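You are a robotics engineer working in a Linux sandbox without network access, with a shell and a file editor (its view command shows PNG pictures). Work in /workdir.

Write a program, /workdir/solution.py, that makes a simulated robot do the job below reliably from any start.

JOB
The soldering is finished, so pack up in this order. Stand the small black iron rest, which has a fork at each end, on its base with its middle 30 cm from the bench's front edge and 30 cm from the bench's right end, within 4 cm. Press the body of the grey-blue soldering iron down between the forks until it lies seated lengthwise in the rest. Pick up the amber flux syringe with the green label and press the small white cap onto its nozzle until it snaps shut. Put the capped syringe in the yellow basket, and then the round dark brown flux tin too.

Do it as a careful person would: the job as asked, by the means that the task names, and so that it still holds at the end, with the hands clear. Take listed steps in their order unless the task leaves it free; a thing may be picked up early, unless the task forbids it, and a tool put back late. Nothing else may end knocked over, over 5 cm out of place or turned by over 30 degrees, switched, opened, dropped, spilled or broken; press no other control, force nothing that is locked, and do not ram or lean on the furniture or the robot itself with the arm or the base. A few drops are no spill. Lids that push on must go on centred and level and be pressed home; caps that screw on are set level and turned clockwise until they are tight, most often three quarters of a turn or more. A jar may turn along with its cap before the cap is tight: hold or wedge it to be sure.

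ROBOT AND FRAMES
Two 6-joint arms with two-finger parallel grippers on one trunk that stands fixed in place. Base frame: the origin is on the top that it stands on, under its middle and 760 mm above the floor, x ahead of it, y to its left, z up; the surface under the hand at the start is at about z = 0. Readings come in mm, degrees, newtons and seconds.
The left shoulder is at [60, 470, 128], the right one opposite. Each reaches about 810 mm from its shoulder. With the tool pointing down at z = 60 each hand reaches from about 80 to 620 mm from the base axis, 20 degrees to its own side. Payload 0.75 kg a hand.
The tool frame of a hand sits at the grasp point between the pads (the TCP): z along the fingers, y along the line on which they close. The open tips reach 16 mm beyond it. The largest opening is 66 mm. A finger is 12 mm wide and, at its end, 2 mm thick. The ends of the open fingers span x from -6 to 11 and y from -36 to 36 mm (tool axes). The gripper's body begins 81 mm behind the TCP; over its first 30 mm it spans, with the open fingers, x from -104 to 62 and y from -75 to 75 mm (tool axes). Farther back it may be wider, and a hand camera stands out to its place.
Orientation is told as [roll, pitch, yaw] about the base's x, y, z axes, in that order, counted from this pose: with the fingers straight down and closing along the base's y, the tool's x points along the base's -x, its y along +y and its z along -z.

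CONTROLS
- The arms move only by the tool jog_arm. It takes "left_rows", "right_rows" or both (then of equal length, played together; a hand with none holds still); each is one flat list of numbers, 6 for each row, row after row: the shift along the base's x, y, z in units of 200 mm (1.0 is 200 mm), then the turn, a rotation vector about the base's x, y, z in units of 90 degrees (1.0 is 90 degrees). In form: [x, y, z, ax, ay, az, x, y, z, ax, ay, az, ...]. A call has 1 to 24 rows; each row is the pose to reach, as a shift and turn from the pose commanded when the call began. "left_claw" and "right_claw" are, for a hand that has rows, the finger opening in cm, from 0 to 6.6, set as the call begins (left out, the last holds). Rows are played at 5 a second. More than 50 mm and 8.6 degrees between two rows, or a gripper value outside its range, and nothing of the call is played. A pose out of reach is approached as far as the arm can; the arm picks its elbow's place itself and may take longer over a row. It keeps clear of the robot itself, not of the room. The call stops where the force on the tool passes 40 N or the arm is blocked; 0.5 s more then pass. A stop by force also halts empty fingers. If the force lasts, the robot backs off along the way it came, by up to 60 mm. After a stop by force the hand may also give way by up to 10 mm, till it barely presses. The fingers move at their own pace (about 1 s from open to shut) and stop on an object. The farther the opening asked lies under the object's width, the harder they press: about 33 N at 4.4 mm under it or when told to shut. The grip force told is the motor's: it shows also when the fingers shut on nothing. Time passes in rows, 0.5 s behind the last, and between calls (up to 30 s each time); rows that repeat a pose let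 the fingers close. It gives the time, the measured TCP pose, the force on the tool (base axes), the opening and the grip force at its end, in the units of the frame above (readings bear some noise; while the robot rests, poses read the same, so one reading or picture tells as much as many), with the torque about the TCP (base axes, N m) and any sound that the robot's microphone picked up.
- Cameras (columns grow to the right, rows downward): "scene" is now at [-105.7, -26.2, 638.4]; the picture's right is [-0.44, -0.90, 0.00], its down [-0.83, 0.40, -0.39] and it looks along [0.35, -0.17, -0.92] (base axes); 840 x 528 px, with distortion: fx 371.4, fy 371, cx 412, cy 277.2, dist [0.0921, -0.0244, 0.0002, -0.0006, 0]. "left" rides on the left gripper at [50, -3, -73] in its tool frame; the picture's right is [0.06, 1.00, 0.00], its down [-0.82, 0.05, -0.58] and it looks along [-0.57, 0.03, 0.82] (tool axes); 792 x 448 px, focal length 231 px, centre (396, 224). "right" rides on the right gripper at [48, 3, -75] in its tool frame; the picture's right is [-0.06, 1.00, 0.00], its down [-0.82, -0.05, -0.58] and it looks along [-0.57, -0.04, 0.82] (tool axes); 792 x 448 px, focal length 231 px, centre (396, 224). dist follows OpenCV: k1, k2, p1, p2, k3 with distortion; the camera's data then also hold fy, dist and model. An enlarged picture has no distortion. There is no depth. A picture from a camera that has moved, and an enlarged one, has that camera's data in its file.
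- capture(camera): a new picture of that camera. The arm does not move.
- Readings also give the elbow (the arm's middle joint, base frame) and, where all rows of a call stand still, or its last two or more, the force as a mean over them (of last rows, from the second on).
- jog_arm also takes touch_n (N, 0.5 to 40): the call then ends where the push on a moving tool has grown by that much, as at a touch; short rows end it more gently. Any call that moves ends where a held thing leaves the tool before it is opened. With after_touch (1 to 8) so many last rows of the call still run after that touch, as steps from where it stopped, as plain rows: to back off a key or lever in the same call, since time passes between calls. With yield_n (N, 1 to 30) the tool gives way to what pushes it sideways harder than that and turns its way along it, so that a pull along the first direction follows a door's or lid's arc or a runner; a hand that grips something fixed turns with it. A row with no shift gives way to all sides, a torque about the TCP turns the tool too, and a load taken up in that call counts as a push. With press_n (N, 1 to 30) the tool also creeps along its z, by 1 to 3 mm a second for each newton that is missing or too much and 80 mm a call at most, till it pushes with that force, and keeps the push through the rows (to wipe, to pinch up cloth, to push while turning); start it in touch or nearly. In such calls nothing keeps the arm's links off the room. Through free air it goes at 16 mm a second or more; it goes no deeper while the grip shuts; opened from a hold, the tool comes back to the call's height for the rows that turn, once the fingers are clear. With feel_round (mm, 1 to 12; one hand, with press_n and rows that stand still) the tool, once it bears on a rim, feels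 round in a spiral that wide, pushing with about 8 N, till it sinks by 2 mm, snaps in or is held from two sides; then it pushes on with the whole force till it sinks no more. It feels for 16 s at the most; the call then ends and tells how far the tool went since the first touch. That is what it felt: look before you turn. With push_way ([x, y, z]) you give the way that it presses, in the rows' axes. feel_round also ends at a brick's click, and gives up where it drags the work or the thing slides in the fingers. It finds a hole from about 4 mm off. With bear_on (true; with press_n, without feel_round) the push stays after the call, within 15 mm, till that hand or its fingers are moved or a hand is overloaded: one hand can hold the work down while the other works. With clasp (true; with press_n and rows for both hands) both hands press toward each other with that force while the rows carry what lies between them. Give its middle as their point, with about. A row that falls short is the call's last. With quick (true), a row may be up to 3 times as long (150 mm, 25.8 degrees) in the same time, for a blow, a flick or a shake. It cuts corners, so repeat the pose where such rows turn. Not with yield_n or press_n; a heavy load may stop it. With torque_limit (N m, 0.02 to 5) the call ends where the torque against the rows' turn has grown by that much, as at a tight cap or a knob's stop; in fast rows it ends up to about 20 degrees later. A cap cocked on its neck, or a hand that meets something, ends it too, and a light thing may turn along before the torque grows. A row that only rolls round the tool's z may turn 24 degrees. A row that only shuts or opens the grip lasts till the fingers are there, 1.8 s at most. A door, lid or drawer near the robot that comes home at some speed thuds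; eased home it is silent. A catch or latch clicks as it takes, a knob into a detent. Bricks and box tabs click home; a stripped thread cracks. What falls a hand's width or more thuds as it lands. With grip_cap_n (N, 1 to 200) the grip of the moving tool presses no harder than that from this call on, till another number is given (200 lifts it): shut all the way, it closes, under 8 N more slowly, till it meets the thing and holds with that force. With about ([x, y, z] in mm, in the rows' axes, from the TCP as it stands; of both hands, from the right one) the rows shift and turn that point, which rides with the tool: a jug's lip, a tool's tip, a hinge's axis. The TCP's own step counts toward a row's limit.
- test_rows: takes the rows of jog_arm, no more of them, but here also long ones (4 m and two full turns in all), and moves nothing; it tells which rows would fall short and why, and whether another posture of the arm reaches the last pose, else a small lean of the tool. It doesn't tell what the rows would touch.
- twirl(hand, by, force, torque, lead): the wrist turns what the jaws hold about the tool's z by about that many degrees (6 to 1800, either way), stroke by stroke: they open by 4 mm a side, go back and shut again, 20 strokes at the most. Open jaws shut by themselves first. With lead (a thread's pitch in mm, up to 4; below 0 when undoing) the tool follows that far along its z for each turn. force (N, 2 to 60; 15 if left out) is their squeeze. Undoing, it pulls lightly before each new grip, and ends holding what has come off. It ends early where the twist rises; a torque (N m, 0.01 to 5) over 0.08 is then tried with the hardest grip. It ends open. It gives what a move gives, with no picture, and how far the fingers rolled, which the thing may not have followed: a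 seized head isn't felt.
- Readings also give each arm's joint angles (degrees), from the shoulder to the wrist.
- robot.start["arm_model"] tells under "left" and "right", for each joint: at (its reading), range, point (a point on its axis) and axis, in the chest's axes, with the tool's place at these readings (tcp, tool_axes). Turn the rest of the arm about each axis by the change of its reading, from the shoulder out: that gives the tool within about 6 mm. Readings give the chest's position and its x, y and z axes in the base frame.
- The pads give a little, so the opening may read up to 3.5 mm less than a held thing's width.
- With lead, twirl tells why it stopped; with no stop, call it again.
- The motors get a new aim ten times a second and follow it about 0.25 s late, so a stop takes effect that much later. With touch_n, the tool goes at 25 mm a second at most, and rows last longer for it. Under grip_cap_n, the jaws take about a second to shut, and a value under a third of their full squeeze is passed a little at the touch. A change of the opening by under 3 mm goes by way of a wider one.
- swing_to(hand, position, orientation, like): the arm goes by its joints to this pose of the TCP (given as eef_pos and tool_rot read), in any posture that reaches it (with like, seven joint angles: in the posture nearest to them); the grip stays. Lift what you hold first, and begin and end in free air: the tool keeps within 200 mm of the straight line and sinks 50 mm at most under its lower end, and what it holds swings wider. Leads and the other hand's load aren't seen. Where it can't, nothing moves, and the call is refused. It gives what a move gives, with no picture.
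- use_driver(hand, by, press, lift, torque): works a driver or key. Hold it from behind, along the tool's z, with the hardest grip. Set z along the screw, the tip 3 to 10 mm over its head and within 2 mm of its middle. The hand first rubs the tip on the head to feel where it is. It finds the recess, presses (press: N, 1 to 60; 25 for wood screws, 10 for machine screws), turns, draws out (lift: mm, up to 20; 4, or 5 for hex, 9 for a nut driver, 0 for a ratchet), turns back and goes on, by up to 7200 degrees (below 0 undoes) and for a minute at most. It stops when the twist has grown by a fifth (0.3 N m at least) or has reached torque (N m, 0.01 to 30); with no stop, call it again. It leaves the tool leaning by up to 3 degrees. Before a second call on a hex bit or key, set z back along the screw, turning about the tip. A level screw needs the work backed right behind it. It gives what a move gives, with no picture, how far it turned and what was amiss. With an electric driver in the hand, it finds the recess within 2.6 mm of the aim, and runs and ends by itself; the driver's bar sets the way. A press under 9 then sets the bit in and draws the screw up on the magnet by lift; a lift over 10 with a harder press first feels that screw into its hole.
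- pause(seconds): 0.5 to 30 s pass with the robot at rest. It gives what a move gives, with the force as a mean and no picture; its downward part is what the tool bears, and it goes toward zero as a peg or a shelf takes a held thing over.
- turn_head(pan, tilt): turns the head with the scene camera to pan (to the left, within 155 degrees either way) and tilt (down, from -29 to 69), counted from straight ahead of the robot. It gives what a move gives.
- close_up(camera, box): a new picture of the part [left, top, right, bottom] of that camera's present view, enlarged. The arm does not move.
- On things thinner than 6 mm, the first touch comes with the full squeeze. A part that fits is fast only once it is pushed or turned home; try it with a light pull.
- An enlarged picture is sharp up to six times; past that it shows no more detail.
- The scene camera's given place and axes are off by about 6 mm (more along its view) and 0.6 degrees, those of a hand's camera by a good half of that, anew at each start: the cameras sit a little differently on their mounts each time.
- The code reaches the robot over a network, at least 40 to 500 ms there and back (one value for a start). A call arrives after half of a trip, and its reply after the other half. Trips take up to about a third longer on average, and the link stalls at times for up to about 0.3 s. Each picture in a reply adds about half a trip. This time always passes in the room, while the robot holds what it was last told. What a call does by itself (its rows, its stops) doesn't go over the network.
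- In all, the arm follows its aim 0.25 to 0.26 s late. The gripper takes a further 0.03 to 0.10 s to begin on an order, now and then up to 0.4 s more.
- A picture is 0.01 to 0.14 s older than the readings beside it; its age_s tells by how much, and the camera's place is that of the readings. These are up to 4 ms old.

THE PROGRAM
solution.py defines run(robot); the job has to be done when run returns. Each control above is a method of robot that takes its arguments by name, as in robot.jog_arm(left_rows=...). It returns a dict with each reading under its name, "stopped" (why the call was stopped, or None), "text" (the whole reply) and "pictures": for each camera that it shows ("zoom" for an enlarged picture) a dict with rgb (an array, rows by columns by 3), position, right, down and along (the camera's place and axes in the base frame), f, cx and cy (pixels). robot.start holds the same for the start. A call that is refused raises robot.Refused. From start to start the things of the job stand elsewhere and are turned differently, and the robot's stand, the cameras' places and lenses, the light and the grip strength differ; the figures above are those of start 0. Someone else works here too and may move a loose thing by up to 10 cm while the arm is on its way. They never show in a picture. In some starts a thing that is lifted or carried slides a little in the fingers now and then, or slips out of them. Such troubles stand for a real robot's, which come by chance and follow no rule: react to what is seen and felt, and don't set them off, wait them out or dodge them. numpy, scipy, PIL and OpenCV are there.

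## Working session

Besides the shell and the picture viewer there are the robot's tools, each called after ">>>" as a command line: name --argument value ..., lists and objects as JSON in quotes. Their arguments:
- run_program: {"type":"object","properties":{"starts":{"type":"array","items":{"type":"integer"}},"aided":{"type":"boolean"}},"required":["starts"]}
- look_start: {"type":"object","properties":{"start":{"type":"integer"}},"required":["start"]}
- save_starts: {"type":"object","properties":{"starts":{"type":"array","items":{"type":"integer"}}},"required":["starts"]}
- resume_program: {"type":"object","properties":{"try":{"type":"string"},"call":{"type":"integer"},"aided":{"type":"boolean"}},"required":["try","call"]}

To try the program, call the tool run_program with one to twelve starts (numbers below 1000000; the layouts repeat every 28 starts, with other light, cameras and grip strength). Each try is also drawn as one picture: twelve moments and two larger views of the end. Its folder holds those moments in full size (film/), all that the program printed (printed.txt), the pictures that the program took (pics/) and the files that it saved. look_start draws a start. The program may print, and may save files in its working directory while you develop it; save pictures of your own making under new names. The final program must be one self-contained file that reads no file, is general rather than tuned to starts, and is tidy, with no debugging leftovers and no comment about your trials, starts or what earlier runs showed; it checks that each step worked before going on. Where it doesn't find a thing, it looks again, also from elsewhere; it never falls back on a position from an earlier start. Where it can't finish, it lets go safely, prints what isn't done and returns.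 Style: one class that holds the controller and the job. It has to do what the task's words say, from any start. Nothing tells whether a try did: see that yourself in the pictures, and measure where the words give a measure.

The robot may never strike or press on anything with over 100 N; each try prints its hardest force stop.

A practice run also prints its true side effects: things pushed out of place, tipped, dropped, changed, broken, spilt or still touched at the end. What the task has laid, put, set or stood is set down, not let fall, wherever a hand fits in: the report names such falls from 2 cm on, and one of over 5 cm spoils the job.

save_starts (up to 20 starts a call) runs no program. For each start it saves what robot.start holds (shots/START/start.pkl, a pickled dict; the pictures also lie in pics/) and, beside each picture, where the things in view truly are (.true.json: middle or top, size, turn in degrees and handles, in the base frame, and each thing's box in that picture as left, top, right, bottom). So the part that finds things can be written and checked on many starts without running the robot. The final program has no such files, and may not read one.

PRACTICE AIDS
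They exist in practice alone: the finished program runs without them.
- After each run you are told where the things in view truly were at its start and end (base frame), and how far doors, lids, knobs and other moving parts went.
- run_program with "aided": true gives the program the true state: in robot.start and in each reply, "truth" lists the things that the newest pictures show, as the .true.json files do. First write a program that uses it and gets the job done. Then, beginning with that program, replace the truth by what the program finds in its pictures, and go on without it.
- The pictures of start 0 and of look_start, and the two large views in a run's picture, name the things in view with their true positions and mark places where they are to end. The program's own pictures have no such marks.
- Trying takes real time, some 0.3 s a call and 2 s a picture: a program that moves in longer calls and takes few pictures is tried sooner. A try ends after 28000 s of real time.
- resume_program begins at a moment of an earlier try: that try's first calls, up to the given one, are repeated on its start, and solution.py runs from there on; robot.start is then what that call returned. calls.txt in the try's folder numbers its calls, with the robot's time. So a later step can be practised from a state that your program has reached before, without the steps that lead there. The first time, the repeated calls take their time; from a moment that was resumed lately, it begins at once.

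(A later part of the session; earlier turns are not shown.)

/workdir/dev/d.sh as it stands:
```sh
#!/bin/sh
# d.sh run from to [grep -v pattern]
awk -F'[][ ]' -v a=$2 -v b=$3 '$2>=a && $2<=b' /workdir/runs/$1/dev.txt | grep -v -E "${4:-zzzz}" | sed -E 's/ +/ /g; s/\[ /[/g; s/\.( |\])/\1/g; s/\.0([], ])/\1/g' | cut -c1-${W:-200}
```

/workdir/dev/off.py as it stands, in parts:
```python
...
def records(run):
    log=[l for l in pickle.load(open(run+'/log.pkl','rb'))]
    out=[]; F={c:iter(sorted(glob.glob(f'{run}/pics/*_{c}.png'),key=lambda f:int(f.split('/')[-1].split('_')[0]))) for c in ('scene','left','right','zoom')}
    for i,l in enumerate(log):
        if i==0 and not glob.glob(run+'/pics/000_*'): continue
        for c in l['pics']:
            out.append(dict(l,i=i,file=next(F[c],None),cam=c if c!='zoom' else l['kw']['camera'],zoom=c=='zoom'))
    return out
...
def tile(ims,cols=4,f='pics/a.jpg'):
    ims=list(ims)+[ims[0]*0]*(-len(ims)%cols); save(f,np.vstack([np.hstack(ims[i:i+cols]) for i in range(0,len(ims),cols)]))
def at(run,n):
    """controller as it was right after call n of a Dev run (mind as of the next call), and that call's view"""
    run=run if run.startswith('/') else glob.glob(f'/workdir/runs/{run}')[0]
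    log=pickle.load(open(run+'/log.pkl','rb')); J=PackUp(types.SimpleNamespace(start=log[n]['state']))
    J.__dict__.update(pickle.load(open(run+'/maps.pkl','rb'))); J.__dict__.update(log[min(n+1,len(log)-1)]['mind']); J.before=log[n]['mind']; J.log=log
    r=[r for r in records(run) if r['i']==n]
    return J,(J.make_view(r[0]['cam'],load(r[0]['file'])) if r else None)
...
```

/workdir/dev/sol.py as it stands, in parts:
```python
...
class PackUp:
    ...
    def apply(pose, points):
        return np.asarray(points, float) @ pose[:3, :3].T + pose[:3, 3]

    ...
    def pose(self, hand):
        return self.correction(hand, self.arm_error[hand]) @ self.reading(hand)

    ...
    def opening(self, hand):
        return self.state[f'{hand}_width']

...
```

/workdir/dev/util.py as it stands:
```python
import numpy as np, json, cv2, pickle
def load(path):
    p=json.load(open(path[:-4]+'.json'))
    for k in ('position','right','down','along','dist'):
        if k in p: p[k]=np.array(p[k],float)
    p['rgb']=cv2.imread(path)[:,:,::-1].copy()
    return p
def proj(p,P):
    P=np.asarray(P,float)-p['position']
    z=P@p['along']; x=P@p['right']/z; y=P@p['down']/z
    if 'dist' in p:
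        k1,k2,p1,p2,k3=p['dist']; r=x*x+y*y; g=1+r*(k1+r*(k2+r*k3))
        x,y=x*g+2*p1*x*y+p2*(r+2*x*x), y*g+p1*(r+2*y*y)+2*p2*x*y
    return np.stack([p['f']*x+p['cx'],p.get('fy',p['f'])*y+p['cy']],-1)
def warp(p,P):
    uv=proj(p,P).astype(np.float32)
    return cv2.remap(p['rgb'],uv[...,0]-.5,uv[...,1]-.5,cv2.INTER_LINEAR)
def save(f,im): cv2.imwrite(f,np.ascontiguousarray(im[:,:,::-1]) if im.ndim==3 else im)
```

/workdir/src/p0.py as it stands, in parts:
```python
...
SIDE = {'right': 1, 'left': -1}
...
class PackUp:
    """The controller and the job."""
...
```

>>> run_program --starts '[33,39,42,48,32,41,45,54]' --aided true

```text
start 33: the program ran to its end; ended at 414 s after 188 calls; force stops 0; side effects: none; picture: runs/022_start33/film.png
truly, at the start (base frame, mm): soldering iron rest middle [230.0, -236.0, 14.0], turned 88.0 degrees; cordless soldering iron middle [-85.0, -354.0, 9.0], turned 14.0 degrees; iron rest top [230.0, -230.0, 18.0], turned 88.0 degrees; flux syringe middle [21.0, -266.0, 9.0], turned -81.0 degrees; yellow basket middle [174.0, 20.0, 47.0], turned -90.0 degrees; burnt flux tin middle [-93.0, -105.0, 5.0], turned 144.0 degrees; battery charger plug middle [540.0, -430.0, 110.0], turned -90.0 degrees; charger lid middle [387.0, -349.0, 33.0], turned to -0.0 degrees (shut 0.0, open 105.0); charger power button middle [327.0, -382.0, 25.0], slid to -0.0 (shut 0.0, open 2.0); black and silver mid-frame middle [399.0, 469.0, 5.0], turned -26.0 degrees; screen hot plate plug middle [540.0, -260.0, 110.0], turned -90.0 degrees; battery charger middle [375.0, -350.0, 14.0], turned -90.0 degrees; blue rear housing middle [326.0, 490.0, 10.0], turned 48.0 degrees; battery charger cord middle [502.0, -414.0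, 23.0]; wireless power bank middle [345.0, -470.0, 9.0], turned -90.0 degrees; short blue charging board middle [424.0, 526.0, 4.0], turned 121.0 degrees
truly, at the end (base frame, mm): soldering iron rest middle [156.0, -306.0, 14.0], turned -77.0 degrees; cordless soldering iron middle [158.0, -318.0, 27.0], turned -76.0 degrees; iron rest top [157.0, -312.0, 18.0], turned -77.0 degrees; flux syringe middle [161.0, 58.0, 42.0], turned -155.0 degrees; yellow basket middle [174.0, 20.0, 47.0], turned -90.0 degrees; burnt flux tin middle [-93.0, -105.0, 5.0], turned 144.0 degrees; charger power button middle [327.0, -382.0, 25.0], slid to -0.0 (shut 0.0, open 2.0); yellow tester screwdriver middle [308.0, 371.0, 9.0], turned 40.0 degrees; soldering iron power button middle [142.0, -252.0, 36.0], slid to -0.0 (shut 0.0, open 2.0); charger lid middle [387.0, -349.0, 33.0], turned to -0.0 degrees (shut 0.0, open 105.0); power bank button middle [264.0, -495.0, 19.0], slid to -0.0 (shut 0.0, open 2.0); green precision screwdriver middle [375.0, 321.0, 10.0], turned -6.0 degrees; battery charger middle [375.0, -350.0, 14.0], turned -90.0 degrees; charging board middle [180.0, -470.0, 3.0], turned -90.0 degrees; left phone screw middle [138.0, 260.0, 8.0], turned to 1080.0 degrees (shut 0.0, open 1080.0); black SIM tray middle [361.0, 380.0, 3.0], turned 118.0 degrees
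truly, parts that move: charger lid turns from 0 (shut) to 105 (open) degrees: -0 at the start, -0 to -0 on the way, -0 at the end; charger power button slides from 0 (shut) to 2 (open) mm: -0 at the start, -0 to -0 on the way, -0 at the end; hot plate dial turns from -50 (shut) to 50 (open) degrees: -50 at the start, -50 to -50 on the way, -50 at the end; hot plate power button slides from 0 (shut) to 2 (open) mm: -0 at the start, -0 to -0 on the way, -0 at the end; power bank button slides from 0 (shut) to 2 (open) mm: -0 at the start, -0 to -0 on the way, -0 at the end; soldering iron power button slides from 0 (shut) to 2 (open) mm: -0 at the start, -0 to -0 on the way, -0 at the end; left phone screw turns from 0 (shut) to 1080 (open) degrees: 1080 at the start, 1080 to 1080 on the way, 1080 at the end
IndexError: index -1 is out of bounds for axis 0 with size 0

start 39: the program ran to its end; ended at 601 s after 272 calls; force stops 0; side effects: none; picture: runs/022_start39/film.png
truly, at the start (base frame, mm): soldering iron rest middle [207.0, -134.0, 14.0], turned -77.0 degrees; cordless soldering iron middle [-69.0, -308.0, 9.0], turned -62.0 degrees; iron rest top [208.0, -140.0, 18.0], turned -77.0 degrees; flux syringe middle [21.0, -166.0, 9.0], turned -81.0 degrees; yellow basket middle [175.0, 120.0, 47.0], turned -90.0 degrees; yellow precision screwdriver middle [371.0, 465.0, 10.0], turned -156.0 degrees; green precision screwdriver middle [375.0, 421.0, 10.0], turned -6.0 degrees; silver SIM tray middle [412.0, 437.0, 3.0], turned -134.0 degrees; blue repair mat middle [399.0, 473.0, 5.0], turned -90.0 degrees; black SIM tray middle [361.0, 480.0, 3.0], turned 118.0 degrees; microphone piece middle [392.0, 430.0, 3.0], turned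 68.0 degrees; volume key middle [417.0, 508.0, 3.0], turned 86.0 degrees; shield plate middle [426.0, 422.0, 3.0], turned 107.0 degrees; key flex strip middle [437.0, 423.0, 4.0], turned -17.0 degrees; power bank button middle [264.0, -395.0, 19.0], slid to -0.0 (shut 0.0, open 2.0); small steel clip middle [419.0, 407.0, 4.0], turned 133.0 degrees
truly, at the end (base frame, mm): soldering iron rest middle [156.0, -198.0, 14.0], turned -81.0 degrees; repair bench top [194.0, 117.0, 0.0], turned -90.0 degrees; cordless soldering iron middle [158.0, -210.0, 27.0], turned -81.0 degrees; iron rest top [157.0, -204.0, 18.0], turned -81.0 degrees; flux syringe middle [170.0, 145.0, 20.0], turned -61.0 degrees; yellow basket middle [175.0, 120.0, 47.0], turned -90.0 degrees; burnt flux tin middle [171.0, 197.0, 32.0], turned -4.0 degrees; power bank button middle [264.0, -395.0, 19.0], slid to -0.0 (shut 0.0, open 2.0); long tweezers middle [194.0, 196.0, 98.0], turned -92.0 degrees; charging board middle [180.0, -370.0, 3.0], turned -90.0 degrees; left phone screw middle [138.0, 360.0, 8.0], turned to 1080.0 degrees (shut 0.0, open 1080.0); charger power button middle [327.0, -282.0, 25.0], slid to -0.0 (shut 0.0, open 2.0); red opened phone middle [160.0, 300.0, 4.0], turned 0.0 degrees; yellow tester screwdriver middle [308.0, 471.0, 9.0], turned 40.0 degrees; wireless power bank middle [345.0, -370.0, 9.0], turned -90.0 degrees; green precision screwdriver middle [375.0, 421.0, 10.0], turned -6.0 degrees
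truly, parts that move: power bank button slides from 0 (shut) to 2 (open) mm: -0 at the start, -0 to -0 on the way, -0 at the end; hot plate dial turns from -50 (shut) to 50 (open) degrees: -50 at the start, -50 to -50 on the way, -50 at the end; charger power button slides from 0 (shut) to 2 (open) mm: -0 at the start, -0 to -0 on the way, -0 at the end; charger lid turns from 0 (shut) to 105 (open) degrees: -0 at the start, -0 to -0 on the way, -0 at the end; soldering iron power button slides from 0 (shut) to 2 (open) mm: -0 at the start, -0 to -0 on the way, -0 at the end; hot plate power button slides from 0 (shut) to 2 (open) mm: -0 at the start, -0 to -0 on the way, -0 at the end; left phone screw turns from 0 (shut) to 1080 (open) degrees: 1080 at the start, 1080 to 1080 on the way, 1080 at the end
Looking again, because the right arm was stopped: stopped in row 10 (right hand): the held thing left the tool; the commanded pose is now the measured one

start 42: the program ran to its end; ended at 184 s after 98 calls; force stops 11, the hardest at 55 N; side effects: iron rest is still touched; picture: runs/022_start42/film.png
truly, at the start (base frame, mm): soldering iron rest middle [343.0, -214.0, 14.0], turned -179.0 degrees; cordless soldering iron middle [80.0, -343.0, 9.0], turned -172.0 degrees; iron rest top [337.0, -214.0, 18.0], turned -179.0 degrees; flux syringe middle [121.0, -216.0, 9.0], turned -81.0 degrees; yellow basket middle [275.0, 70.0, 47.0], turned -90.0 degrees; burnt flux tin middle [100.0, 39.0, 5.0], turned -4.0 degrees; power bank button middle [364.0, -445.0, 19.0], slid to -0.0 (shut 0.0, open 2.0); yellow tester screwdriver middle [408.0, 421.0, 9.0], turned 40.0 degrees; charger power button middle [427.0, -332.0, 25.0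], slid to -0.0 (shut 0.0, open 2.0); blue rear housing middle [426.0, 540.0, 10.0], turned 48.0 degrees; yellow precision screwdriver middle [471.0, 415.0, 10.0], turned -156.0 degrees; black SIM tray middle [461.0, 430.0, 3.0], turned 118.0 degrees; green precision screwdriver middle [475.0, 371.0, 10.0], turned -6.0 degrees; charging board middle [280.0, -420.0, 3.0], turned -90.0 degrees; black and silver mid-frame middle [500.0, 519.0, 5.0], turned -26.0 degrees; wireless power bank middle [445.0, -420.0, 9.0], turned -90.0 degrees
truly, at the end (base frame, mm): soldering iron rest middle [266.0, -246.0, 14.0], turned -164.0 degrees; repair bench top [294.0, 67.0, 0.0], turned -90.0 degrees; cordless soldering iron middle [80.0, -343.0, 9.0], turned -172.0 degrees; iron rest top [261.0, -247.0, 18.0], turned -164.0 degrees; flux syringe middle [121.0, -216.0, 9.0], turned -81.0 degrees; yellow basket middle [275.0, 70.0, 47.0], turned -90.0 degrees; burnt flux tin middle [100.0, 39.0, 5.0], turned -4.0 degrees; soldering iron power button middle [146.0, -334.0, 18.0], slid to -0.0 (shut 0.0, open 2.0); syringe cap middle [220.0, -150.0, 6.0], turned -90.0 degrees; charging board middle [280.0, -420.0, 3.0], turned -90.0 degrees; power bank button middle [364.0, -445.0, 19.0], slid to -0.0 (shut 0.0, open 2.0); red opened phone middle [260.0, 250.0, 4.0], turned 0.0 degrees; battery charger middle [475.0, -300.0, 14.0], turned -90.0 degrees; hot plate dial middle [435.0, -128.0, 28.0], turned to -50.0 degrees (shut -50.0, open 50.0); yellow tester screwdriver middle [408.0, 421.0, 9.0], turned 40.0 degrees; charger lid middle [486.0, -299.0, 33.0], turned to -0.0 degrees (shut 0.0, open 105.0)
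truly, parts that move: power bank button slides from 0 (shut) to 2 (open) mm: -0 at the start, -0 to -0 on the way, -0 at the end; charger power button slides from 0 (shut) to 2 (open) mm: -0 at the start, -0 to -0 on the way, -0 at the end; charger lid turns from 0 (shut) to 105 (open) degrees: -0 at the start, -0 to -0 on the way, -0 at the end; soldering iron power button slides from 0 (shut) to 2 (open) mm: -0 at the start, -0 to -0 on the way, -0 at the end; hot plate dial turns from -50 (shut) to 50 (open) degrees: -50 at the start, -50 to -50 on the way, -50 at the end
Looking again, because the right arm was stopped: stopped in row 4 (right hand): the force on the tool passed its limit at 40 N (the readings are from after the stop); the commanded pose is now the measured one
Looking again, because the right arm was stopped: stopped in row 5 (right hand): the force on the tool passed its limit at 41 N (the readings are from after the stop); the commanded pose is now the measured one
Looking again, because the right arm was stopped: stopped in row 4 (right hand): the force on the tool passed its limit at 53 N (the readings are from after the stop); the commanded pose is now the measured one
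Looking again, because the right arm was stopped: stopped in row 4 (right hand): the force on the tool passed its limit at 44 N (the readings are from after the stop); the commanded pose is now the measured one
Looking again, because the right arm was stopped: stopped in row 6 (right hand): the force on the tool passed its limit at 40 N (the readings are from after the stop); the commanded pose is now the measured one
Looking again, because the right arm was stopped: stopped in row 4 (right hand): the force on the tool passed its limit at 50 N (the readings are from after the stop); the commanded pose is now the measured one
Looking again, because the right arm was stopped: stopped in row 4 (right hand): the force on the tool passed its limit at 47 N (the readings are from after the stop); the commanded pose is now the measured one
Looking again, because the right arm was stopped: stopped in row 4 (right hand): the force on the tool passed its limit at 51 N (the readings are from after the stop); the commanded pose is now the measured one
Looking again, because the right arm was stopped: stopped in row 3 (right hand): the force on the tool passed its limit at 51 N (the readings are from after the stop); the commanded pose is now the measured one
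Looking again, because the right arm was stopped: stopped in row 4 (right hand): the force on the tool passed its limit at 49 N (the readings are from after the stop); the commanded pose is now the measured one
Trouble while letting go: the right arm was stopped: stopped in row 4 (right hand): the force on the tool passed its limit at 55 N (the readings are from after the stop); the commanded pose is now the measured one
Not done: placing the rest, seating the iron, capping the syringe, stowing the syringe, stowing the tin

start 48: the program ran to its end; ended at 1072 s after 528 calls; force stops 0; side effects: none; picture: runs/022_start48/film.png
truly, at the start (base frame, mm): soldering iron rest middle [260.0, -164.0, 14.0], turned 89.0 degrees; repair bench top [244.0, 67.0, 0.0], turned -90.0 degrees; cordless soldering iron middle [-29.0, -330.0, 9.0], turned 162.0 degrees; iron rest top [260.0, -158.0, 18.0], turned 89.0 degrees; flux syringe middle [71.0, -216.0, 9.0], turned -81.0 degrees; yellow basket middle [225.0, 70.0, 47.0], turned -90.0 degrees; burnt flux tin middle [-46.0, -128.0, 5.0], turned 50.0 degrees; yellow tester screwdriver middle [358.0, 421.0, 9.0], turned 40.0 degrees; charger power button middle [377.0, -332.0, 25.0], slid to -0.0 (shut 0.0, open 2.0); blue rear housing middle [376.0, 540.0, 10.0], turned 48.0 degrees; black SIM tray middle [411.0, 430.0, 3.0], turned 118.0 degrees; green precision screwdriver middle [425.0, 371.0, 10.0], turned -6.0 degrees; yellow precision screwdriver middle [421.0, 415.0, 10.0], turned -156.0 degrees; charger lid middle [436.0, -299.0, 33.0], turned to -0.0 degrees (shut 0.0, open 105.0); power bank button middle [314.0, -445.0, 19.0], slid to -0.0 (shut 0.0, open 2.0); black and silver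 mid-frame middle [450.0, 519.0, 5.0], turned -26.0 degrees
truly, at the end (base frame, mm): soldering iron rest middle [188.0, -272.0, 14.0], turned 74.0 degrees; repair bench top [244.0, 67.0, 0.0], turned -90.0 degrees; cordless soldering iron middle [191.0, -262.0, 27.0], turned 74.0 degrees; iron rest top [190.0, -266.0, 18.0], turned 74.0 degrees; flux syringe middle [219.0, 93.0, 36.0], turned -164.0 degrees; yellow basket middle [224.0, 70.0, 47.0], turned -90.0 degrees; burnt flux tin middle [227.0, 134.0, 8.0], turned -52.0 degrees; soldering iron power button middle [172.0, -327.0, 36.0], slid to -0.0 (shut 0.0, open 2.0); right phone screw middle [232.0, 310.0, 8.0], turned to 1080.0 degrees (shut 0.0, open 1080.0); left phone screw middle [188.0, 310.0, 8.0], turned to 1080.0 degrees (shut 0.0, open 1080.0); charging board middle [230.0, -420.0, 3.0], turned -90.0 degrees; power bank button middle [314.0, -445.0, 19.0], slid to -0.0 (shut 0.0, open 2.0); yellow tester screwdriver middle [358.0, 421.0, 9.0], turned 40.0 degrees; red opened phone middle [210.0, 250.0, 4.0], turned 0.0 degrees; charger power button middle [377.0, -332.0, 25.0], slid to -0.0 (shut 0.0, open 2.0); long tweezers middle [243.0, 146.0, 98.0], turned -92.0 degrees
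truly, parts that move: charger power button slides from 0 (shut) to 2 (open) mm: -0 at the start, -0 to -0 on the way, -0 at the end; charger lid turns from 0 (shut) to 105 (open) degrees: -0 at the start, -0 to -0 on the way, -0 at the end; power bank button slides from 0 (shut) to 2 (open) mm: -0 at the start, -0 to -0 on the way, -0 at the end; soldering iron power button slides from 0 (shut) to 2 (open) mm: -0 at the start, -0 to -0 on the way, -0 at the end; hot plate dial turns from -50 (shut) to 50 (open) degrees: -50 at the start, -50 to -50 on the way, -50 at the end; hot plate power button slides from 0 (shut) to 2 (open) mm: -0 at the start, -0 to -0 on the way, -0 at the end; right phone screw turns from 0 (shut) to 1080 (open) degrees: 1080 at the start, 1080 to 1080 on the way, 1080 at the end; left phone screw turns from 0 (shut) to 1080 (open) degrees: 1080 at the start, 1080 to 1080 on the way, 1080 at the end
Looking again, because the syringe cannot be found
Looking again, because the syringe cannot be found
Looking again, because the syringe cannot be found
Looking again, because the syringe cannot be found
Looking again, because the syringe cannot be found
Looking again, because the syringe cannot be found
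Looking again, because the syringe cannot be found
Looking again, because the syringe cannot be found
Looking again, because the syringe cannot be found
Not done: capping the syringe

start 32: the program ran to its end; ended at 1228 s after 510 calls; force stops 0; side effects: none; picture: runs/022_start32/film.png
truly, at the start (base frame, mm): soldering iron rest middle [315.0, -252.0, 14.0], turned -57.0 degrees; repair bench top [294.0, 118.0, 0.0], turned -90.0 degrees; cordless soldering iron middle [62.0, -297.0, 9.0], turned -87.0 degrees; iron rest top [318.0, -257.0, 18.0], turned -57.0 degrees; flux syringe middle [121.0, -166.0, 9.0], turned -81.0 degrees; yellow basket middle [274.0, 120.0, 47.0], turned -90.0 degrees; burnt flux tin middle [34.0, 91.0, 5.0], turned 162.0 degrees; yellow tester screwdriver middle [408.0, 471.0, 9.0], turned 40.0 degrees; power bank button middle [364.0, -395.0, 19.0], slid to -0.0 (shut 0.0, open 2.0); charging board middle [280.0, -370.0, 3.0], turned -90.0 degrees; green precision screwdriver middle [475.0, 421.0, 10.0], turned -6.0 degrees; black SIM tray middle [461.0, 480.0, 3.0], turned 118.0 degrees; blue rear housing middle [426.0, 590.0, 10.0], turned 48.0 degrees; long tweezers middle [294.0, 196.0, 98.0], turned -92.0 degrees; wireless power bank middle [445.0, -370.0, 9.0], turned -90.0 degrees; red opened phone middle [260.0, 300.0, 4.0], turned 0.0 degrees
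truly, at the end (base frame, mm): soldering iron rest middle [238.0, -222.0, 14.0], turned -57.0 degrees; repair bench top [294.0, 118.0, 0.0], turned -90.0 degrees; cordless soldering iron middle [245.0, -231.0, 27.0], turned -56.0 degrees; iron rest top [241.0, -228.0, 18.0], turned -57.0 degrees; flux syringe middle [270.0, 147.0, 36.0], turned -166.0 degrees; yellow basket middle [275.0, 120.0, 47.0], turned -90.0 degrees; burnt flux tin middle [279.0, 190.0, 29.0], turned 178.0 degrees; left phone screw middle [238.0, 360.0, 8.0], turned to 1080.0 degrees (shut 0.0, open 1080.0); right phone screw middle [282.0, 360.0, 8.0], turned to 1080.0 degrees (shut 0.0, open 1080.0); charging board middle [280.0, -370.0, 3.0], turned -90.0 degrees; red opened phone middle [260.0, 300.0, 4.0], turned 0.0 degrees; long tweezers middle [294.0, 196.0, 98.0], turned -92.0 degrees; power bank button middle [364.0, -395.0, 19.0], slid to -0.0 (shut 0.0, open 2.0); soldering iron power button middle [207.0, -175.0, 36.0], slid to -0.0 (shut 0.0, open 2.0); syringe cap middle [232.0, 135.0, 66.0], turned -73.0 degrees; yellow tester screwdriver middle [408.0, 471.0, 9.0], turned 40.0 degrees
truly, parts that move: power bank button slides from 0 (shut) to 2 (open) mm: -0 at the start, -0 to -0 on the way, -0 at the end; charger power button slides from 0 (shut) to 2 (open) mm: -0 at the start, -0 to -0 on the way, -0 at the end; soldering iron power button slides from 0 (shut) to 2 (open) mm: -0 at the start, -0 to -0 on the way, -0 at the end; charger lid turns from 0 (shut) to 105 (open) degrees: -0 at the start, -0 to -0 on the way, -0 at the end; hot plate dial turns from -50 (shut) to 50 (open) degrees: -50 at the start, -50 to -50 on the way, -50 at the end; left phone screw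 turns from 0 (shut) to 1080 (open) degrees: 1080 at the start, 1080 to 1080 on the way, 1080 at the end; right phone screw turns from 0 (shut) to 1080 (open) degrees: 1080 at the start, 1080 to 1080 on the way, 1080 at the end
Looking again, because the syringe cannot be found
Looking again, because the syringe cannot be found
Looking again, because the syringe cannot be found
Looking again, because the syringe cannot be found
Looking again, because the syringe cannot be found
Looking again, because the syringe cannot be found
Looking again, because the syringe cannot be found
Looking again, because the syringe cannot be found
Looking again, because the syringe cannot be found
Not done: capping the syringe

start 41: the program ran to its end; ended at 416 s after 220 calls; force stops 0; side effects: soldering iron rest was let fall 3 cm into its place; picture: runs/022_start41/film.png
truly, at the start (base frame, mm): soldering iron rest middle [346.0, -102.0, 14.0], turned 15.0 degrees; repair bench top [294.0, 117.0, 0.0], turned -90.0 degrees; cordless soldering iron middle [21.0, -273.0, 9.0], turned -47.0 degrees; iron rest top [352.0, -100.0, 18.0], turned 15.0 degrees; flux syringe middle [121.0, -166.0, 9.0], turned -81.0 degrees; yellow basket middle [275.0, 120.0, 47.0], turned -90.0 degrees; burnt flux tin middle [56.0, 81.0, 5.0], turned -177.0 degrees; power bank button middle [364.0, -395.0, 19.0], slid to -0.0 (shut 0.0, open 2.0); yellow tester screwdriver middle [408.0, 471.0, 9.0], turned 40.0 degrees; green precision screwdriver middle [475.0, 421.0, 10.0], turned -6.0 degrees; charger power button middle [427.0, -282.0, 25.0], slid to -0.0 (shut 0.0, open 2.0); yellow precision screwdriver middle [471.0, 465.0, 10.0], turned -156.0 degrees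; black SIM tray middle [461.0, 480.0, 3.0], turned 118.0 degrees; wireless power bank middle [445.0, -370.0, 9.0], turned -90.0 degrees; charging board middle [280.0, -370.0, 3.0], turned -90.0 degrees; thin grey flex strip middle [470.0, 400.0, 3.0], turned -16.0 degrees
truly, at the end (base frame, mm): soldering iron rest middle [250.0, -206.0, 14.0], turned 15.0 degrees; repair bench top [294.0, 117.0, 0.0], turned -90.0 degrees; cordless soldering iron middle [260.0, -205.0, 27.0], turned 15.0 degrees; iron rest top [256.0, -205.0, 18.0], turned 15.0 degrees; flux syringe middle [269.0, 146.0, 36.0], turned -162.0 degrees; yellow basket middle [275.0, 120.0, 47.0], turned -90.0 degrees; burnt flux tin middle [278.0, 185.0, 30.0], turned -137.0 degrees; charging board middle [280.0, -370.0, 3.0], turned -90.0 degrees; red opened phone middle [260.0, 300.0, 4.0], turned 0.0 degrees; long tweezers middle [294.0, 196.0, 98.0], turned -92.0 degrees; soldering iron power button middle [195.0, -223.0, 36.0], slid to -0.0 (shut 0.0, open 2.0); yellow tester screwdriver middle [408.0, 471.0, 9.0], turned 40.0 degrees; dark rubber block middle [276.0, 116.0, 101.0], turned -87.0 degrees; blue pry tool middle [255.0, 144.0, 9.0], turned -90.0 degrees; charger power button middle [427.0, -282.0, 25.0], slid to -0.0 (shut 0.0, open 2.0); wireless power bank middle [445.0, -370.0, 9.0], turned -90.0 degrees
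truly, parts that move: power bank button slides from 0 (shut) to 2 (open) mm: -0 at the start, -0 to -0 on the way, -0 at the end; charger power button slides from 0 (shut) to 2 (open) mm: -0 at the start, -0 to -0 on the way, -0 at the end; charger lid turns from 0 (shut) to 105 (open) degrees: -0 at the start, -0 to -0 on the way, -0 at the end; left phone screw turns from 0 (shut) to 1080 (open) degrees: 1080 at the start, 1080 to 1080 on the way, 1080 at the end; soldering iron power button slides from 0 (shut) to 2 (open) mm: -0 at the start, -0 to -0 on the way, -0 at the end; hot plate dial turns from -50 (shut) to 50 (open) degrees: -50 at the start, -50 to -50 on the way, -50 at the end; hot plate power button slides from 0 (shut) to 2 (open) mm: -0 at the start, -0 to -0 on the way, -0 at the end; right phone screw turns from 0 (shut) to 1080 (open) degrees: 1080 at the start, 1080 to 1080 on the way, 1080 at the end
Looking again, because the right arm was stopped: stopped in row 10 (right hand): the held thing left the tool; the commanded pose is now the measured one

start 45: the program ran to its end; ended at 472 s after 176 calls; force stops 0; side effects: none; picture: runs/022_start45/film.png
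truly, at the start (base frame, mm): soldering iron rest middle [262.0, -200.0, 14.0], turned 33.0 degrees; cordless soldering iron middle [-82.0, -306.0, 9.0], turned 77.0 degrees; iron rest top [267.0, -197.0, 18.0], turned 33.0 degrees; flux syringe middle [21.0, -266.0, 9.0], turned -81.0 degrees; yellow basket middle [174.0, 20.0, 47.0], turned -90.0 degrees; burnt flux tin middle [-90.0, -126.0, 5.0], turned -91.0 degrees; charger power button middle [327.0, -382.0, 25.0], slid to -0.0 (shut 0.0, open 2.0); charger lid middle [387.0, -349.0, 33.0], turned to -0.0 degrees (shut 0.0, open 105.0); black and silver mid-frame middle [399.0, 469.0, 5.0], turned -26.0 degrees; blue rear housing middle [326.0, 490.0, 10.0], turned 48.0 degrees; short blue charging board middle [424.0, 526.0, 4.0], turned 121.0 degrees; green antenna board middle [435.0, 513.0, 3.0], turned 6.0 degrees; battery charger middle [375.0, -350.0, 14.0], turned -90.0 degrees; volume key middle [417.0, 408.0, 3.0], turned 86.0 degrees; grey SIM reader board middle [438.0, 538.0, 5.0], turned -39.0 degrees; red camera cover middle [487.0, 470.0, 8.0], turned 88.0 degrees
truly, at the end (base frame, mm): soldering iron rest middle [151.0, -308.0, 14.0], turned -162.0 degrees; cordless soldering iron middle [139.0, -314.0, 27.0], turned -161.0 degrees; iron rest top [146.0, -310.0, 18.0], turned -162.0 degrees; flux syringe middle [153.0, 45.0, 45.0], turned -179.0 degrees; yellow basket middle [174.0, 20.0, 47.0], turned -90.0 degrees; burnt flux tin middle [-90.0, -126.0, 5.0], turned -91.0 degrees; soldering iron power button middle [204.0, -292.0, 36.0], slid to -0.0 (shut 0.0, open 2.0); yellow tester screwdriver middle [308.0, 371.0, 9.0], turned 40.0 degrees; charger power button middle [327.0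, -382.0, 25.0], slid to -0.0 (shut 0.0, open 2.0); charger lid middle [387.0, -349.0, 33.0], turned to -0.0 degrees (shut 0.0, open 105.0); green precision screwdriver middle [375.0, 321.0, 10.0], turned -6.0 degrees; power bank button middle [264.0, -495.0, 19.0], slid to -0.0 (shut 0.0, open 2.0); charging board middle [180.0, -470.0, 3.0], turned -90.0 degrees; battery charger middle [375.0, -350.0, 14.0], turned -90.0 degrees; black SIM tray middle [361.0, 380.0, 3.0], turned 118.0 degrees; yellow precision screwdriver middle [371.0, 365.0, 10.0], turned -156.0 degrees
truly, parts that move: charger power button slides from 0 (shut) to 2 (open) mm: -0 at the start, -0 to -0 on the way, -0 at the end; charger lid turns from 0 (shut) to 105 (open) degrees: -0 at the start, -0 to -0 on the way, -0 at the end; hot plate dial turns from -50 (shut) to 50 (open) degrees: -50 at the start, -50 to -50 on the way, -50 at the end; hot plate power button slides from 0 (shut) to 2 (open) mm: -0 at the start, -0 to -0 on the way, -0 at the end; power bank button slides from 0 (shut) to 2 (open) mm: -0 at the start, -0 to -0 on the way, -0 at the end; soldering iron power button slides from 0 (shut) to 2 (open) mm: -0 at the start, -0 to -0 on the way, -0 at the end
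IndexError: index -1 is out of bounds for axis 0 with size 0

start 54: the program ran to its end; ended at 487 s after 225 calls; force stops 0; side effects: none; picture: runs/022_start54/film.png
truly, at the start (base frame, mm): soldering iron rest middle [251.0, -124.0, 14.0], turned -89.0 degrees; cordless soldering iron middle [16.0, -226.0, 9.0], turned 95.0 degrees; iron rest top [251.0, -130.0, 18.0], turned -89.0 degrees; flux syringe middle [71.0, -216.0, 9.0], turned -81.0 degrees; yellow basket middle [225.0, 70.0, 47.0], turned -90.0 degrees; burnt flux tin middle [-64.0, -93.0, 5.0], turned -68.0 degrees; power bank button middle [314.0, -445.0, 19.0], slid to -0.0 (shut 0.0, open 2.0); yellow precision screwdriver middle [421.0, 415.0, 10.0], turned -156.0 degrees; black SIM tray middle [411.0, 430.0, 3.0], turned 118.0 degrees; blue rear housing middle [376.0, 540.0, 10.0], turned 48.0 degrees; charger power button middle [377.0, -332.0, 25.0], slid to -0.0 (shut 0.0, open 2.0); black and silver mid-frame middle [450.0, 519.0, 5.0], turned -26.0 degrees; yellow tester screwdriver middle [358.0, 421.0, 9.0], turned 40.0 degrees; green precision screwdriver middle [425.0, 371.0, 10.0], turned -6.0 degrees; charging board middle [230.0, -420.0, 3.0], turned -90.0 degrees; blue repair mat middle [449.0, 423.0, 5.0], turned -90.0 degrees
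truly, at the end (base frame, mm): soldering iron rest middle [193.0, -282.0, 14.0], turned -59.0 degrees; repair bench top [244.0, 67.0, 0.0], turned -90.0 degrees; cordless soldering iron middle [184.0, -265.0, 27.0], turned 121.0 degrees; iron rest top [197.0, -287.0, 18.0], turned -59.0 degrees; flux syringe middle [219.0, 108.0, 36.0], turned 159.0 degrees; yellow basket middle [225.0, 70.0, 47.0], turned -90.0 degrees; burnt flux tin middle [228.0, 133.0, 8.0], turned 131.0 degrees; soldering iron power button middle [219.0, -323.0, 36.0], slid to -0.0 (shut 0.0, open 2.0); left phone screw middle [188.0, 310.0, 8.0], turned to 1080.0 degrees (shut 0.0, open 1080.0); charging board middle [230.0, -420.0, 3.0], turned -90.0 degrees; power bank button middle [314.0, -445.0, 19.0], slid to -0.0 (shut 0.0, open 2.0); yellow tester screwdriver middle [358.0, 421.0, 9.0], turned 40.0 degrees; red opened phone middle [210.0, 250.0, 4.0], turned 0.0 degrees; charger power button middle [377.0, -332.0, 25.0], slid to -0.0 (shut 0.0, open 2.0); long tweezers middle [244.0, 146.0, 98.0], turned -92.0 degrees; green precision screwdriver middle [425.0, 371.0, 10.0], turned -6.0 degrees
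truly, parts that move: power bank button slides from 0 (shut) to 2 (open) mm: -0 at the start, -0 to -0 on the way, -0 at the end; charger power button slides from 0 (shut) to 2 (open) mm: -0 at the start, -0 to -0 on the way, -0 at the end; soldering iron power button slides from 0 (shut) to 2 (open) mm: -0 at the start, -0 to -0 on the way, -0 at the end; hot plate dial turns from -50 (shut) to 50 (open) degrees: -50 at the start, -50 to -50 on the way, -50 at the end; hot plate power button slides from 0 (shut) to 2 (open) mm: -0 at the start, -0 to -0 on the way, -0 at the end; charger lid turns from 0 (shut) to 105 (open) degrees: -0 at the start, -0 to -0 on the way, -0 at the end; left phone screw turns from 0 (shut) to 1080 (open) degrees: 1080 at the start, 1080 to 1080 on the way, 1080 at the end
```

```bash
cd /workdir
grep -A30 Traceback runs/022_start33/dev.txt | grep -E "line|Error" | tail -8; W=190 dev/d.sh 022_start42 30 62
```

```text
  File "solution.py", line 1306, in stow_syringe
  File "solution.py", line 1114, in survey_basket
  File "solution.py", line 695, in map_pile
    ...<5 lines>...
[30 t40] register left True [-1.5 -2.8 1.4 -0.3 0.1 -0.1]
[31 t44] travel left [230 360 178.2] rpy[180 0 147] q [33 -29 124 -0 85 -0] left [0.5 -1.7 -4 -0.5 0.2 -0 ]
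[32 t49] travel right [100 -240 148.2] rpy[180 0 -90] q [80 -22 124 0 78 -10] left [1.8 0.2 0.3 -0 -0.6 0.1]
[33 t49] register right True [-15.9 0 1.7 2.4 4.9 -2.8]
[34 t52] claw right 64 -> 65.9 0 at [82.2 -240.5 149.6]
[35 t56] travel right [346.5 -215 45.8] rpy[-180 0 -179.3] q [41 13 106 0 61 41] left [0.5 -1.4 -0.5 0.2 0.5 -0.4]
[36 t56] register right True [0.8 -3.8 -0.7 -0.1 0 -0 ]
[36 t56] fit place rest q (0.77,) at [344 -215 -0] moved [-0.5 0.2 -0.5 -0 -0.1 -0.2] err [1 -0.8 -0.5] tilt 0
[37 t60] slide right [-0.8 2.6 -23.3] left [0.3 0.9 0 0 0.1 0.3] F [2.7, 1.3, 6.4] 
[38 t60] fit place rest q (0.71,) at [344 -215 -0] moved [-0 0.2 -0 -0 -0 0 ] err [1 -0.6 -0.5] tilt 0
[39 t63] slide right [0.1 1 -22 ] left [0.8 -0.7 1 -0.1 -0.1 0.1] F [0.6, 0.6, 4.4] 
[40 t65] slide right [0.8 -0.7 1 ] left [0.3 0.8 -0.2 0.4 -0.3 -0.2] F [-0.4, -0.7, -4.7] 
[41 t67] claw right 0 -> 43.5 31.9 at [346.3 -215.3 1.1]
[42 t69] slide right [0 0 22] left [0.8 1.3 1.9 0.6 -0.4 -0.1] F [-0.6, 0, -11.9] 
[43 t69] fit load rest q (0.74,) at [344 -217 20] moved [0.7 -1 0.1 -0.1 0 0.1] err [0.6 -0.7 -0.9] tilt 1
[44 t74] travel right [240.5 -270.2 23.5] rpy[-179.8 -0.1 -164.1] q [48 -4 133 -0 51 32] left [-0.4 -0.7 -2.3 -0.5 -0.3 0.3]
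[45 t74] fit load rest q (0.24, 0.32, 0.16) at [240 -270 24] moved [0 0 0 0 0 0] err [-27.3 -24.3 24.2] tilt 0
[46 t79] slide right [-0.6 -0.8 -16.2] left [-2 -1.5 -9.5 -1 0.9 -0.1] F [-2, -4, 28.7] 
[47 t80] jog_arm TEXT ['stops so far: 1, the hardest at 40 N', 'stopped in row 4 (right hand): the force on the tool passed its limit at 40 N (the readings are from after the stop); the comm
[47 t80] TROUBLE the right arm was stopped: stopped in row 4 (right hand): the force on the tool passed its limit at 40 N (the readings are from after the stop); the commanded pose is now th
[48 t82] jog_arm TEXT ['stops so far: 1, the hardest at 40 N'] None
[48 t82] slide right [-2.4 -1.8 6.9] left [0.5 -0.1 2 0.3 -0.3 0.2] F [1.5, -1.8, -5.8] 
[49 t84] jog_arm TEXT ['stops so far: 1, the hardest at 40 N'] None
[49 t84] slide left [2.8 -3.5 -3.4] left [0.7 0.4 2.7 -0.3 -0.5 -0.1] F [0.6, 2, 4.6] 
[50 t86] jog_arm TEXT ['stops so far: 1, the hardest at 40 N'] None
[50 t86] travel right [241.5 -269.2 23.5] rpy[-179.8 -0.1 -164.3] q [48 -3 133 -0 51 32] left [-0.1 -0 0.1 0.2 -0 -0 ]
[51 t86] fit load rest q (0.21, 0.28, 0.22) at [240 -270 22] moved [0 0 0 0 0 0] err [-26.7 -23.2 16 ] tilt 1
[52 t91] jog_arm TEXT ['stops so far: 1, the hardest at 40 N'] None
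[52 t91] slide right [-0.3 0.2 -14 ] left [-1.3 -0.4 -7 -0.4 0.5 0.1] F [0.3, 0.3, 25.5] 
[53 t92] jog_arm TEXT ['stops so far: 2, the hardest at 41 N', 'stopped in row 5 (right hand): the force on the tool passed its limit at 41 N (the readings are from after the stop); the comm
[53 t92] TROUBLE the right arm was stopped: stopped in row 5 (right hand): the force on the tool passed its limit at 41 N (the readings are from after the stop); the commanded pose is now th
[54 t94] jog_arm TEXT ['stops so far: 2, the hardest at 41 N'] None
[54 t94] slide right [-1.9 -1.8 6.6] left [0 0.1 2.6 0.1 -0.2 0.2] F [0, 1.2, -6.8] 
[55 t96] jog_arm TEXT ['stops so far: 2, the hardest at 41 N'] None
[55 t96] travel right [241.5 -269.2 23.5] rpy[-179.8 -0.1 -164.5] q [48 -3 133 -0 51 32] left [-0.8 0 -1.3 0.2 -0.1 0 ]
[56 t96] fit load rest q (0.24, 0.29, 0.21) at [241 -270 23] moved [0 0 0 0 0 0] err [-26.2 -23.1 15.3] tilt 1
[57 t101] jog_arm TEXT ['stops so far: 2, the hardest at 41 N'] None
[57 t101] slide right [-0.8 0.2 -15.3] left [-1.3 -0.6 -7.2 -0.2 0.4 -0.1] F [0.7, -2.3, 25.8] 
[58 t102] jog_arm TEXT ['stops so far: 3, the hardest at 53 N', 'stopped in row 4 (right hand): the force on the tool passed its limit at 53 N (the readings are from after the stop); the com
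[58 t102] TROUBLE the right arm was stopped: stopped in row 4 (right hand): the force on the tool passed its limit at 53 N (the readings are from after the stop); the commanded pose is now t
[59 t104] jog_arm TEXT ['stops so far: 3, the hardest at 53 N'] None
[59 t104] slide right [-1.6 -1.1 6.9] left [0.6 0.4 2.4 0.3 -0.4 -0 ] F [0.4, -0.4, -6.5] 
[60 t107] jog_arm TEXT ['stops so far: 3, the hardest at 53 N'] None
[60 t107] travel right [241.5 -269.2 23.5] rpy[-179.8 -0.1 -164.5] q [48 -3 133 -0 51 32] left [-0.1 -0.1 1.1 0.2 -0.2 0 ]
[61 t107] fit load rest q (0.21, 0.3, 0.16) at [240 -270 21] moved [0 0 0 0 0 0] err [-26 -23.6 16 ] tilt 1
[62 t111] jog_arm TEXT ['stops so far: 3, the hardest at 53 N'] None
[62 t111] slide right [0.1 -0.4 -13 ] left [-2.7 -1.2 -7.3 -0.4 0.7 0.2] F [0.8, 0, 26.1] 
```

```bash
cd /workdir && cat > dev/v.py <<'E'
from off import *
ims=[]
for a in sys.argv[2:]:
    run,ns=a.split(':')
    for n in map(int,ns.split(',')):
        J,v=at(run,n); print(run,n,v['camera'],J.opening('left'),J.opening('right'),J.state['right_grasp_force'])
        im=v['rgb'].astype(np.uint8); s=min(594/im.shape[1],336/im.shape[0]); im=cv2.resize(im,None,fx=s,fy=s,interpolation=cv2.INTER_AREA); o=np.zeros((336,594,3),np.uint8); o[:im.shape[0],:im.shape[1]]=im; ims.append(o)
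tile(ims,int(sys.argv[1]))
E
python dev/v.py 2 022_start42:43,45,51,56; for s in 39 41; do grep -B7 -A12 "TROUBLE" runs/022_start$s/dev.txt | grep -v -E "slide|TEXT" | sed -E 's/ +/ /g' | cut -c1-150; done
```

```text
022_start42 43 right 65.9 43.5 32.3
022_start42 45 right 65.9 4.5 31.9
022_start42 51 right 65.9 4.5 31.7
022_start42 56 right 65.9 4.5 32.2
[39 t53] fit place rest q (0.69,) at [ 206. -135. 0.] moved [-0. 0.1 0.1 -0.1 -0. -0. ] err [-0.7 -1.2 0.2] tilt 0
[41 t58] claw right 0 -> 43.5 33.0 at [ 205.7 -132.7 0.8]
[43 t60] fit load rest q (0.71,) at [ 206. -136. 20.] moved [-0.1 -0.2 0.1 0.3 -0.2 -0.2] err [-0. -0.6 -0. ] tilt 0
[44 t64] TROUBLE the right arm was stopped: stopped in row 10 (right hand): the held thing left the tool; the commanded pose is now the measured one
[46 t71] travel right [ 230. -360. 178.2] rpy[-180. 0. -147.] q [ 33. -29. 124. 0. 85. -0.] left [ 0.3 -3.8 0.9 0.3 -1.6 0.5]
[48 t71] fit spot True basket q (0.56, 0.56, 0.5) at [173. 118. 0.] err [-2. -2.2 0. ] tilt 0
[50 t71] fit spot True syringe q (0.79, 0.79, 0.56) at [ 20. -166. 9.] err [-0.5 -0.5 0. ] tilt 90
[52 t71] fit spot True rest q (0.6, 0.72, 0.72) at [ 155. -199. 0.] err [-0.5 -1.2 0. ] tilt 0
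[54 t71] fit spot True iron q (0.64, 0.77, 0.77) at [ -84. -282. 8.] err [-1.1 0. -0.5] tilt 0
[56 t71] fit spot True tin q (0.82, 0.92, 0.92) at [-102. 57. 5.] err [-0.5 -0.3 0. ] tilt 0
[58 t71] fit spot True cap q (0.89, 0.89, 0.85) at [ 120. -101. 6.] err [-0.1 -0.7 0. ] tilt 0
[59 t81] claw right 33 -> 33.0 0.0 at [ 229.9 -356.4 180.2]
[60 t85] travel right [ -79.9 -289.6 48. ] rpy[180. 0. -61.8] q [128. -14. 139. 0. 56. 9.] left [-2.1 1.3 0.9 -0.2 0.2 -0.2]
[61 t85] fit place iron q (0.86,) at [ -85. -281. 7.] moved [-0.6 0.3 -1.2 -0.1 -0. -0. ] err [-1.7 0.3 -1.6] tilt 0
[38 t48] fit place rest q (0.77,) at [ 347. -103. 0.] moved [ 0.2 -0.1 0.3 -0.1 0.2 0.1] err [ 0.9 -0.5 0. ] tilt 0
[40 t52] claw right 0 -> 43.6 22.9 at [ 343.8 -102.9 0.5]
[42 t54] fit load rest q (0.78,) at [ 346. -103. 18.] moved [ 0.1 0.5 -0.2 0. -0.1 -0.2] err [ 1. -0.9 -0.3] tilt 1
[43 t58] TROUBLE the right arm was stopped: stopped in row 10 (right hand): the held thing left the tool; the commanded pose is now the measured one
[46 t68] travel right [ 230. -360. 178.2] rpy[-180. 0. -147.] q [ 33. -29. 124. 0. 85. -0.] left [-3.8 -2.9 0. 1. -0.9 -0.1]
[48 t68] fit spot True basket q (0.65, 0.66, 0.55) at [274. 119. 0.] err [-0.7 -1.4 0. ] tilt 0
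[50 t68] fit spot True syringe q (0.81, 0.81, 0.56) at [ 122. -167. 9.] err [ 0.6 -0.8 0. ] tilt 90
[52 t68] fit spot True rest q (0.69, 0.77, 0.77) at [ 251. -207. 0.] err [ 1.1 -1. 0. ] tilt 0
[54 t68] fit spot True iron q (0.45, 0.72, 0.72) at [ 1. -252. 8.] err [ 0.6 -0.5 -0.5] tilt 0
[56 t68] fit spot True tin q (0.69, 0.85, 0.85) at [57. 80. 5.] err [ 1.2 -0.7 0. ] tilt 0
[58 t68] fit spot True cap q (0.78, 0.78, 0.77) at [ 221. -101. 6.] err [ 1.4 -0.9 0. ] tilt 0
[59 t76] claw right 33 -> 33.1 0.1 at [ 234.5 -357.7 179.5]
[60 t80] travel right [ 7.5 -258.2 48. ] rpy[180. 0. -47.3] q [104. -16. 141. 0. 56. -28.] left [ 1.6 2.3 1.8 0.3 -0.6 0.6]
[61 t80] fit place iron q (0.79,) at [ 1. -252. 7.] moved [-0.5 -0.1 -1.8 0.1 0.1 0.2] err [ 0.2 -0.5 -2.4] tilt 0
```

View /workdir/pics/a.jpg

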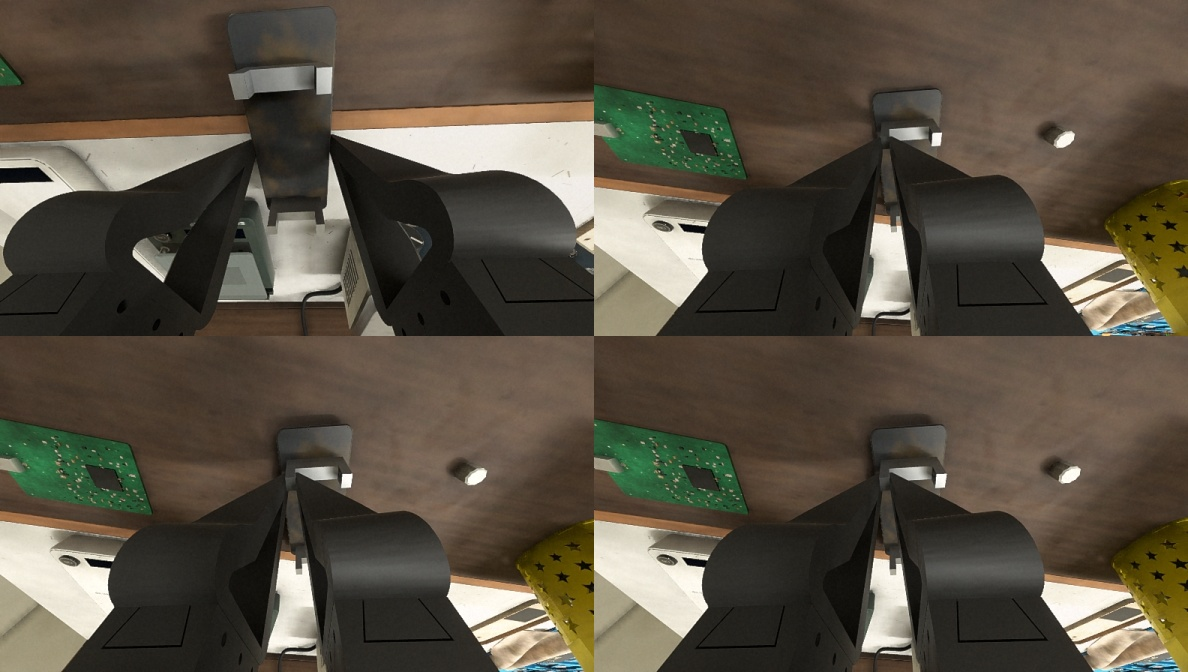

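```bash
cd /workdir && cat > dev/slides.py <<'E'
from off import *
TRUE = {'rest': 'soldering iron rest', 'iron': 'cordless soldering iron', 'syringe': 'flux syringe', 'tin': 'burnt flux tin', 'cap': 'syringe cap'}
for run in sorted(glob.glob('runs/'+sys.argv[1]+'*')):
    log=pickle.load(open(run+'/log.pkl','rb')); J=PackUp(types.SimpleNamespace(start={})); out=[]; last={}
    for i,l in enumerate(log[:-1]):
        J.state=l['state']; J.__dict__.update(log[i+1]['mind'])
        for h in SIDE:
            if not J.loads[h]: last.pop(h,None)
        if l['name']!='capture' or l['kw']['camera']=='scene': continue
        h=l['kw']['camera']
        for n in l['mind']['loads'][h]:
            t=[t for t in l['truth'] or [] if t['name']==TRUE[n]]
            if not t: continue
            p=J.apply(inv(J.pose(h)),t[0]['centre'])
            if h not in last: out.append(f'|{n}{h[0]}'+str(p.round().astype(int)).replace('  ',' ')+f'w{J.opening(h):.0f}')
            elif norm(p-last[h])>2: out.append(f'{i}:'+str((p-last[h]).round().astype(int))+f'w{J.opening(h):.0f}')
            last[h]=p
    print(run[5:],' '.join(out).replace('  ',' ')[:420])
E
python dev/slides.py 022
```

```text
022_start32 |restr[ 2 0 -14]w44 |ironr[21 0 -9]w19 |capr[ 2 0 -4]w11 |syringel[-24 -1 5]w16 |syringel[-22 -1 6]w16 |tinr[ 0 1 -6]w51 |tinl[-1 1 14]w9 |tinl[-1 0 13]w9
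022_start33 |restr[ 4 -1 -13]w44 46:[-3 1 0]w44 |ironr[-20 1 0]w20 |ironr[-20 0 -9]w19 87:[ 2 -1 0]w19 |syringer[-1 0 -7]w16 |capr[-2 -1 -4]w12 |syringel[-20 -1 6]w16 151:[-2 2 -1]w16 160:[1 2 0]w12 177:[0 1 2]w16 |syringel[-23 2 6]w16
022_start39 |restr[ -2 0 -13]w44 |ironr[22 -1 -6]w19 |syringer[ 0 0 -5]w16 |capr[ 0 -1 -4]w12 |syringel[-22 -1 6]w16 144:[-3 -1 1]w16 158:[0 2 1]w16 |syringel[-25 3 9]w16 |tinl[-1 0 -4]w51 |tinr[ 0 -1 -6]w52 |tinl[ 0 0 19]w9 |tinl[ 1 0 18]w9
022_start41 |restr[ 2 -1 -14]w44 |ironr[21 0 -8]w19 70:[ 0 -1 2]w19 |capr[ 1 -1 -4]w12 |syringel[-21 -1 5]w16 117:[1 3 1]w12 |syringel[-22 1 6]w16 |tinr[ 1 1 -5]w52 170:[1 0 5]w52 |tinl[ 2 -1 14]w9 |tinl[ 2 -2 14]w9
022_start42 |restr[ 2 0 -13]w44 45:[-34 15 25]w4 51:[ 1 -1 -8]w4
022_start45 |restr[ 2 -1 -14]w44 48:[-2 2 -1]w44 |ironr[ 22 1 -10]w19 |syringer[-3 -1 -6]w16 |capr[ 2 -2 -1]w12 |syringel[-21 0 6]w16 148:[-2 3 0]w12 165:[-1 1 2]w16 |syringel[-22 2 7]w16
022_start48 |restr[ 3 0 -12]w44 |ironr[ 1 0 -6]w19 |ironr[23 0 -9]w19 84:[0 0 3]w19 |capr[ 1 0 -3]w12 |syringel[-23 0 7]w16 152:[-3 1 3]w16 |syringel[-26 0 8]w16 |tinr[ 0 0 -6]w51 |tinl[ 0 0 14]w9 |tinl[-1 1 14]w9
022_start54 |restr[ -9 -1 -14]w43 |ironr[-17 1 -10]w19 |capr[ 2 0 -2]w11 |syringel[-22 -1 5]w16 |syringel[-22 0 6]w16 |tinr[-1 0 -4]w51 |tinl[-1 0 13]w9 |tinl[-1 0 13]w9
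```

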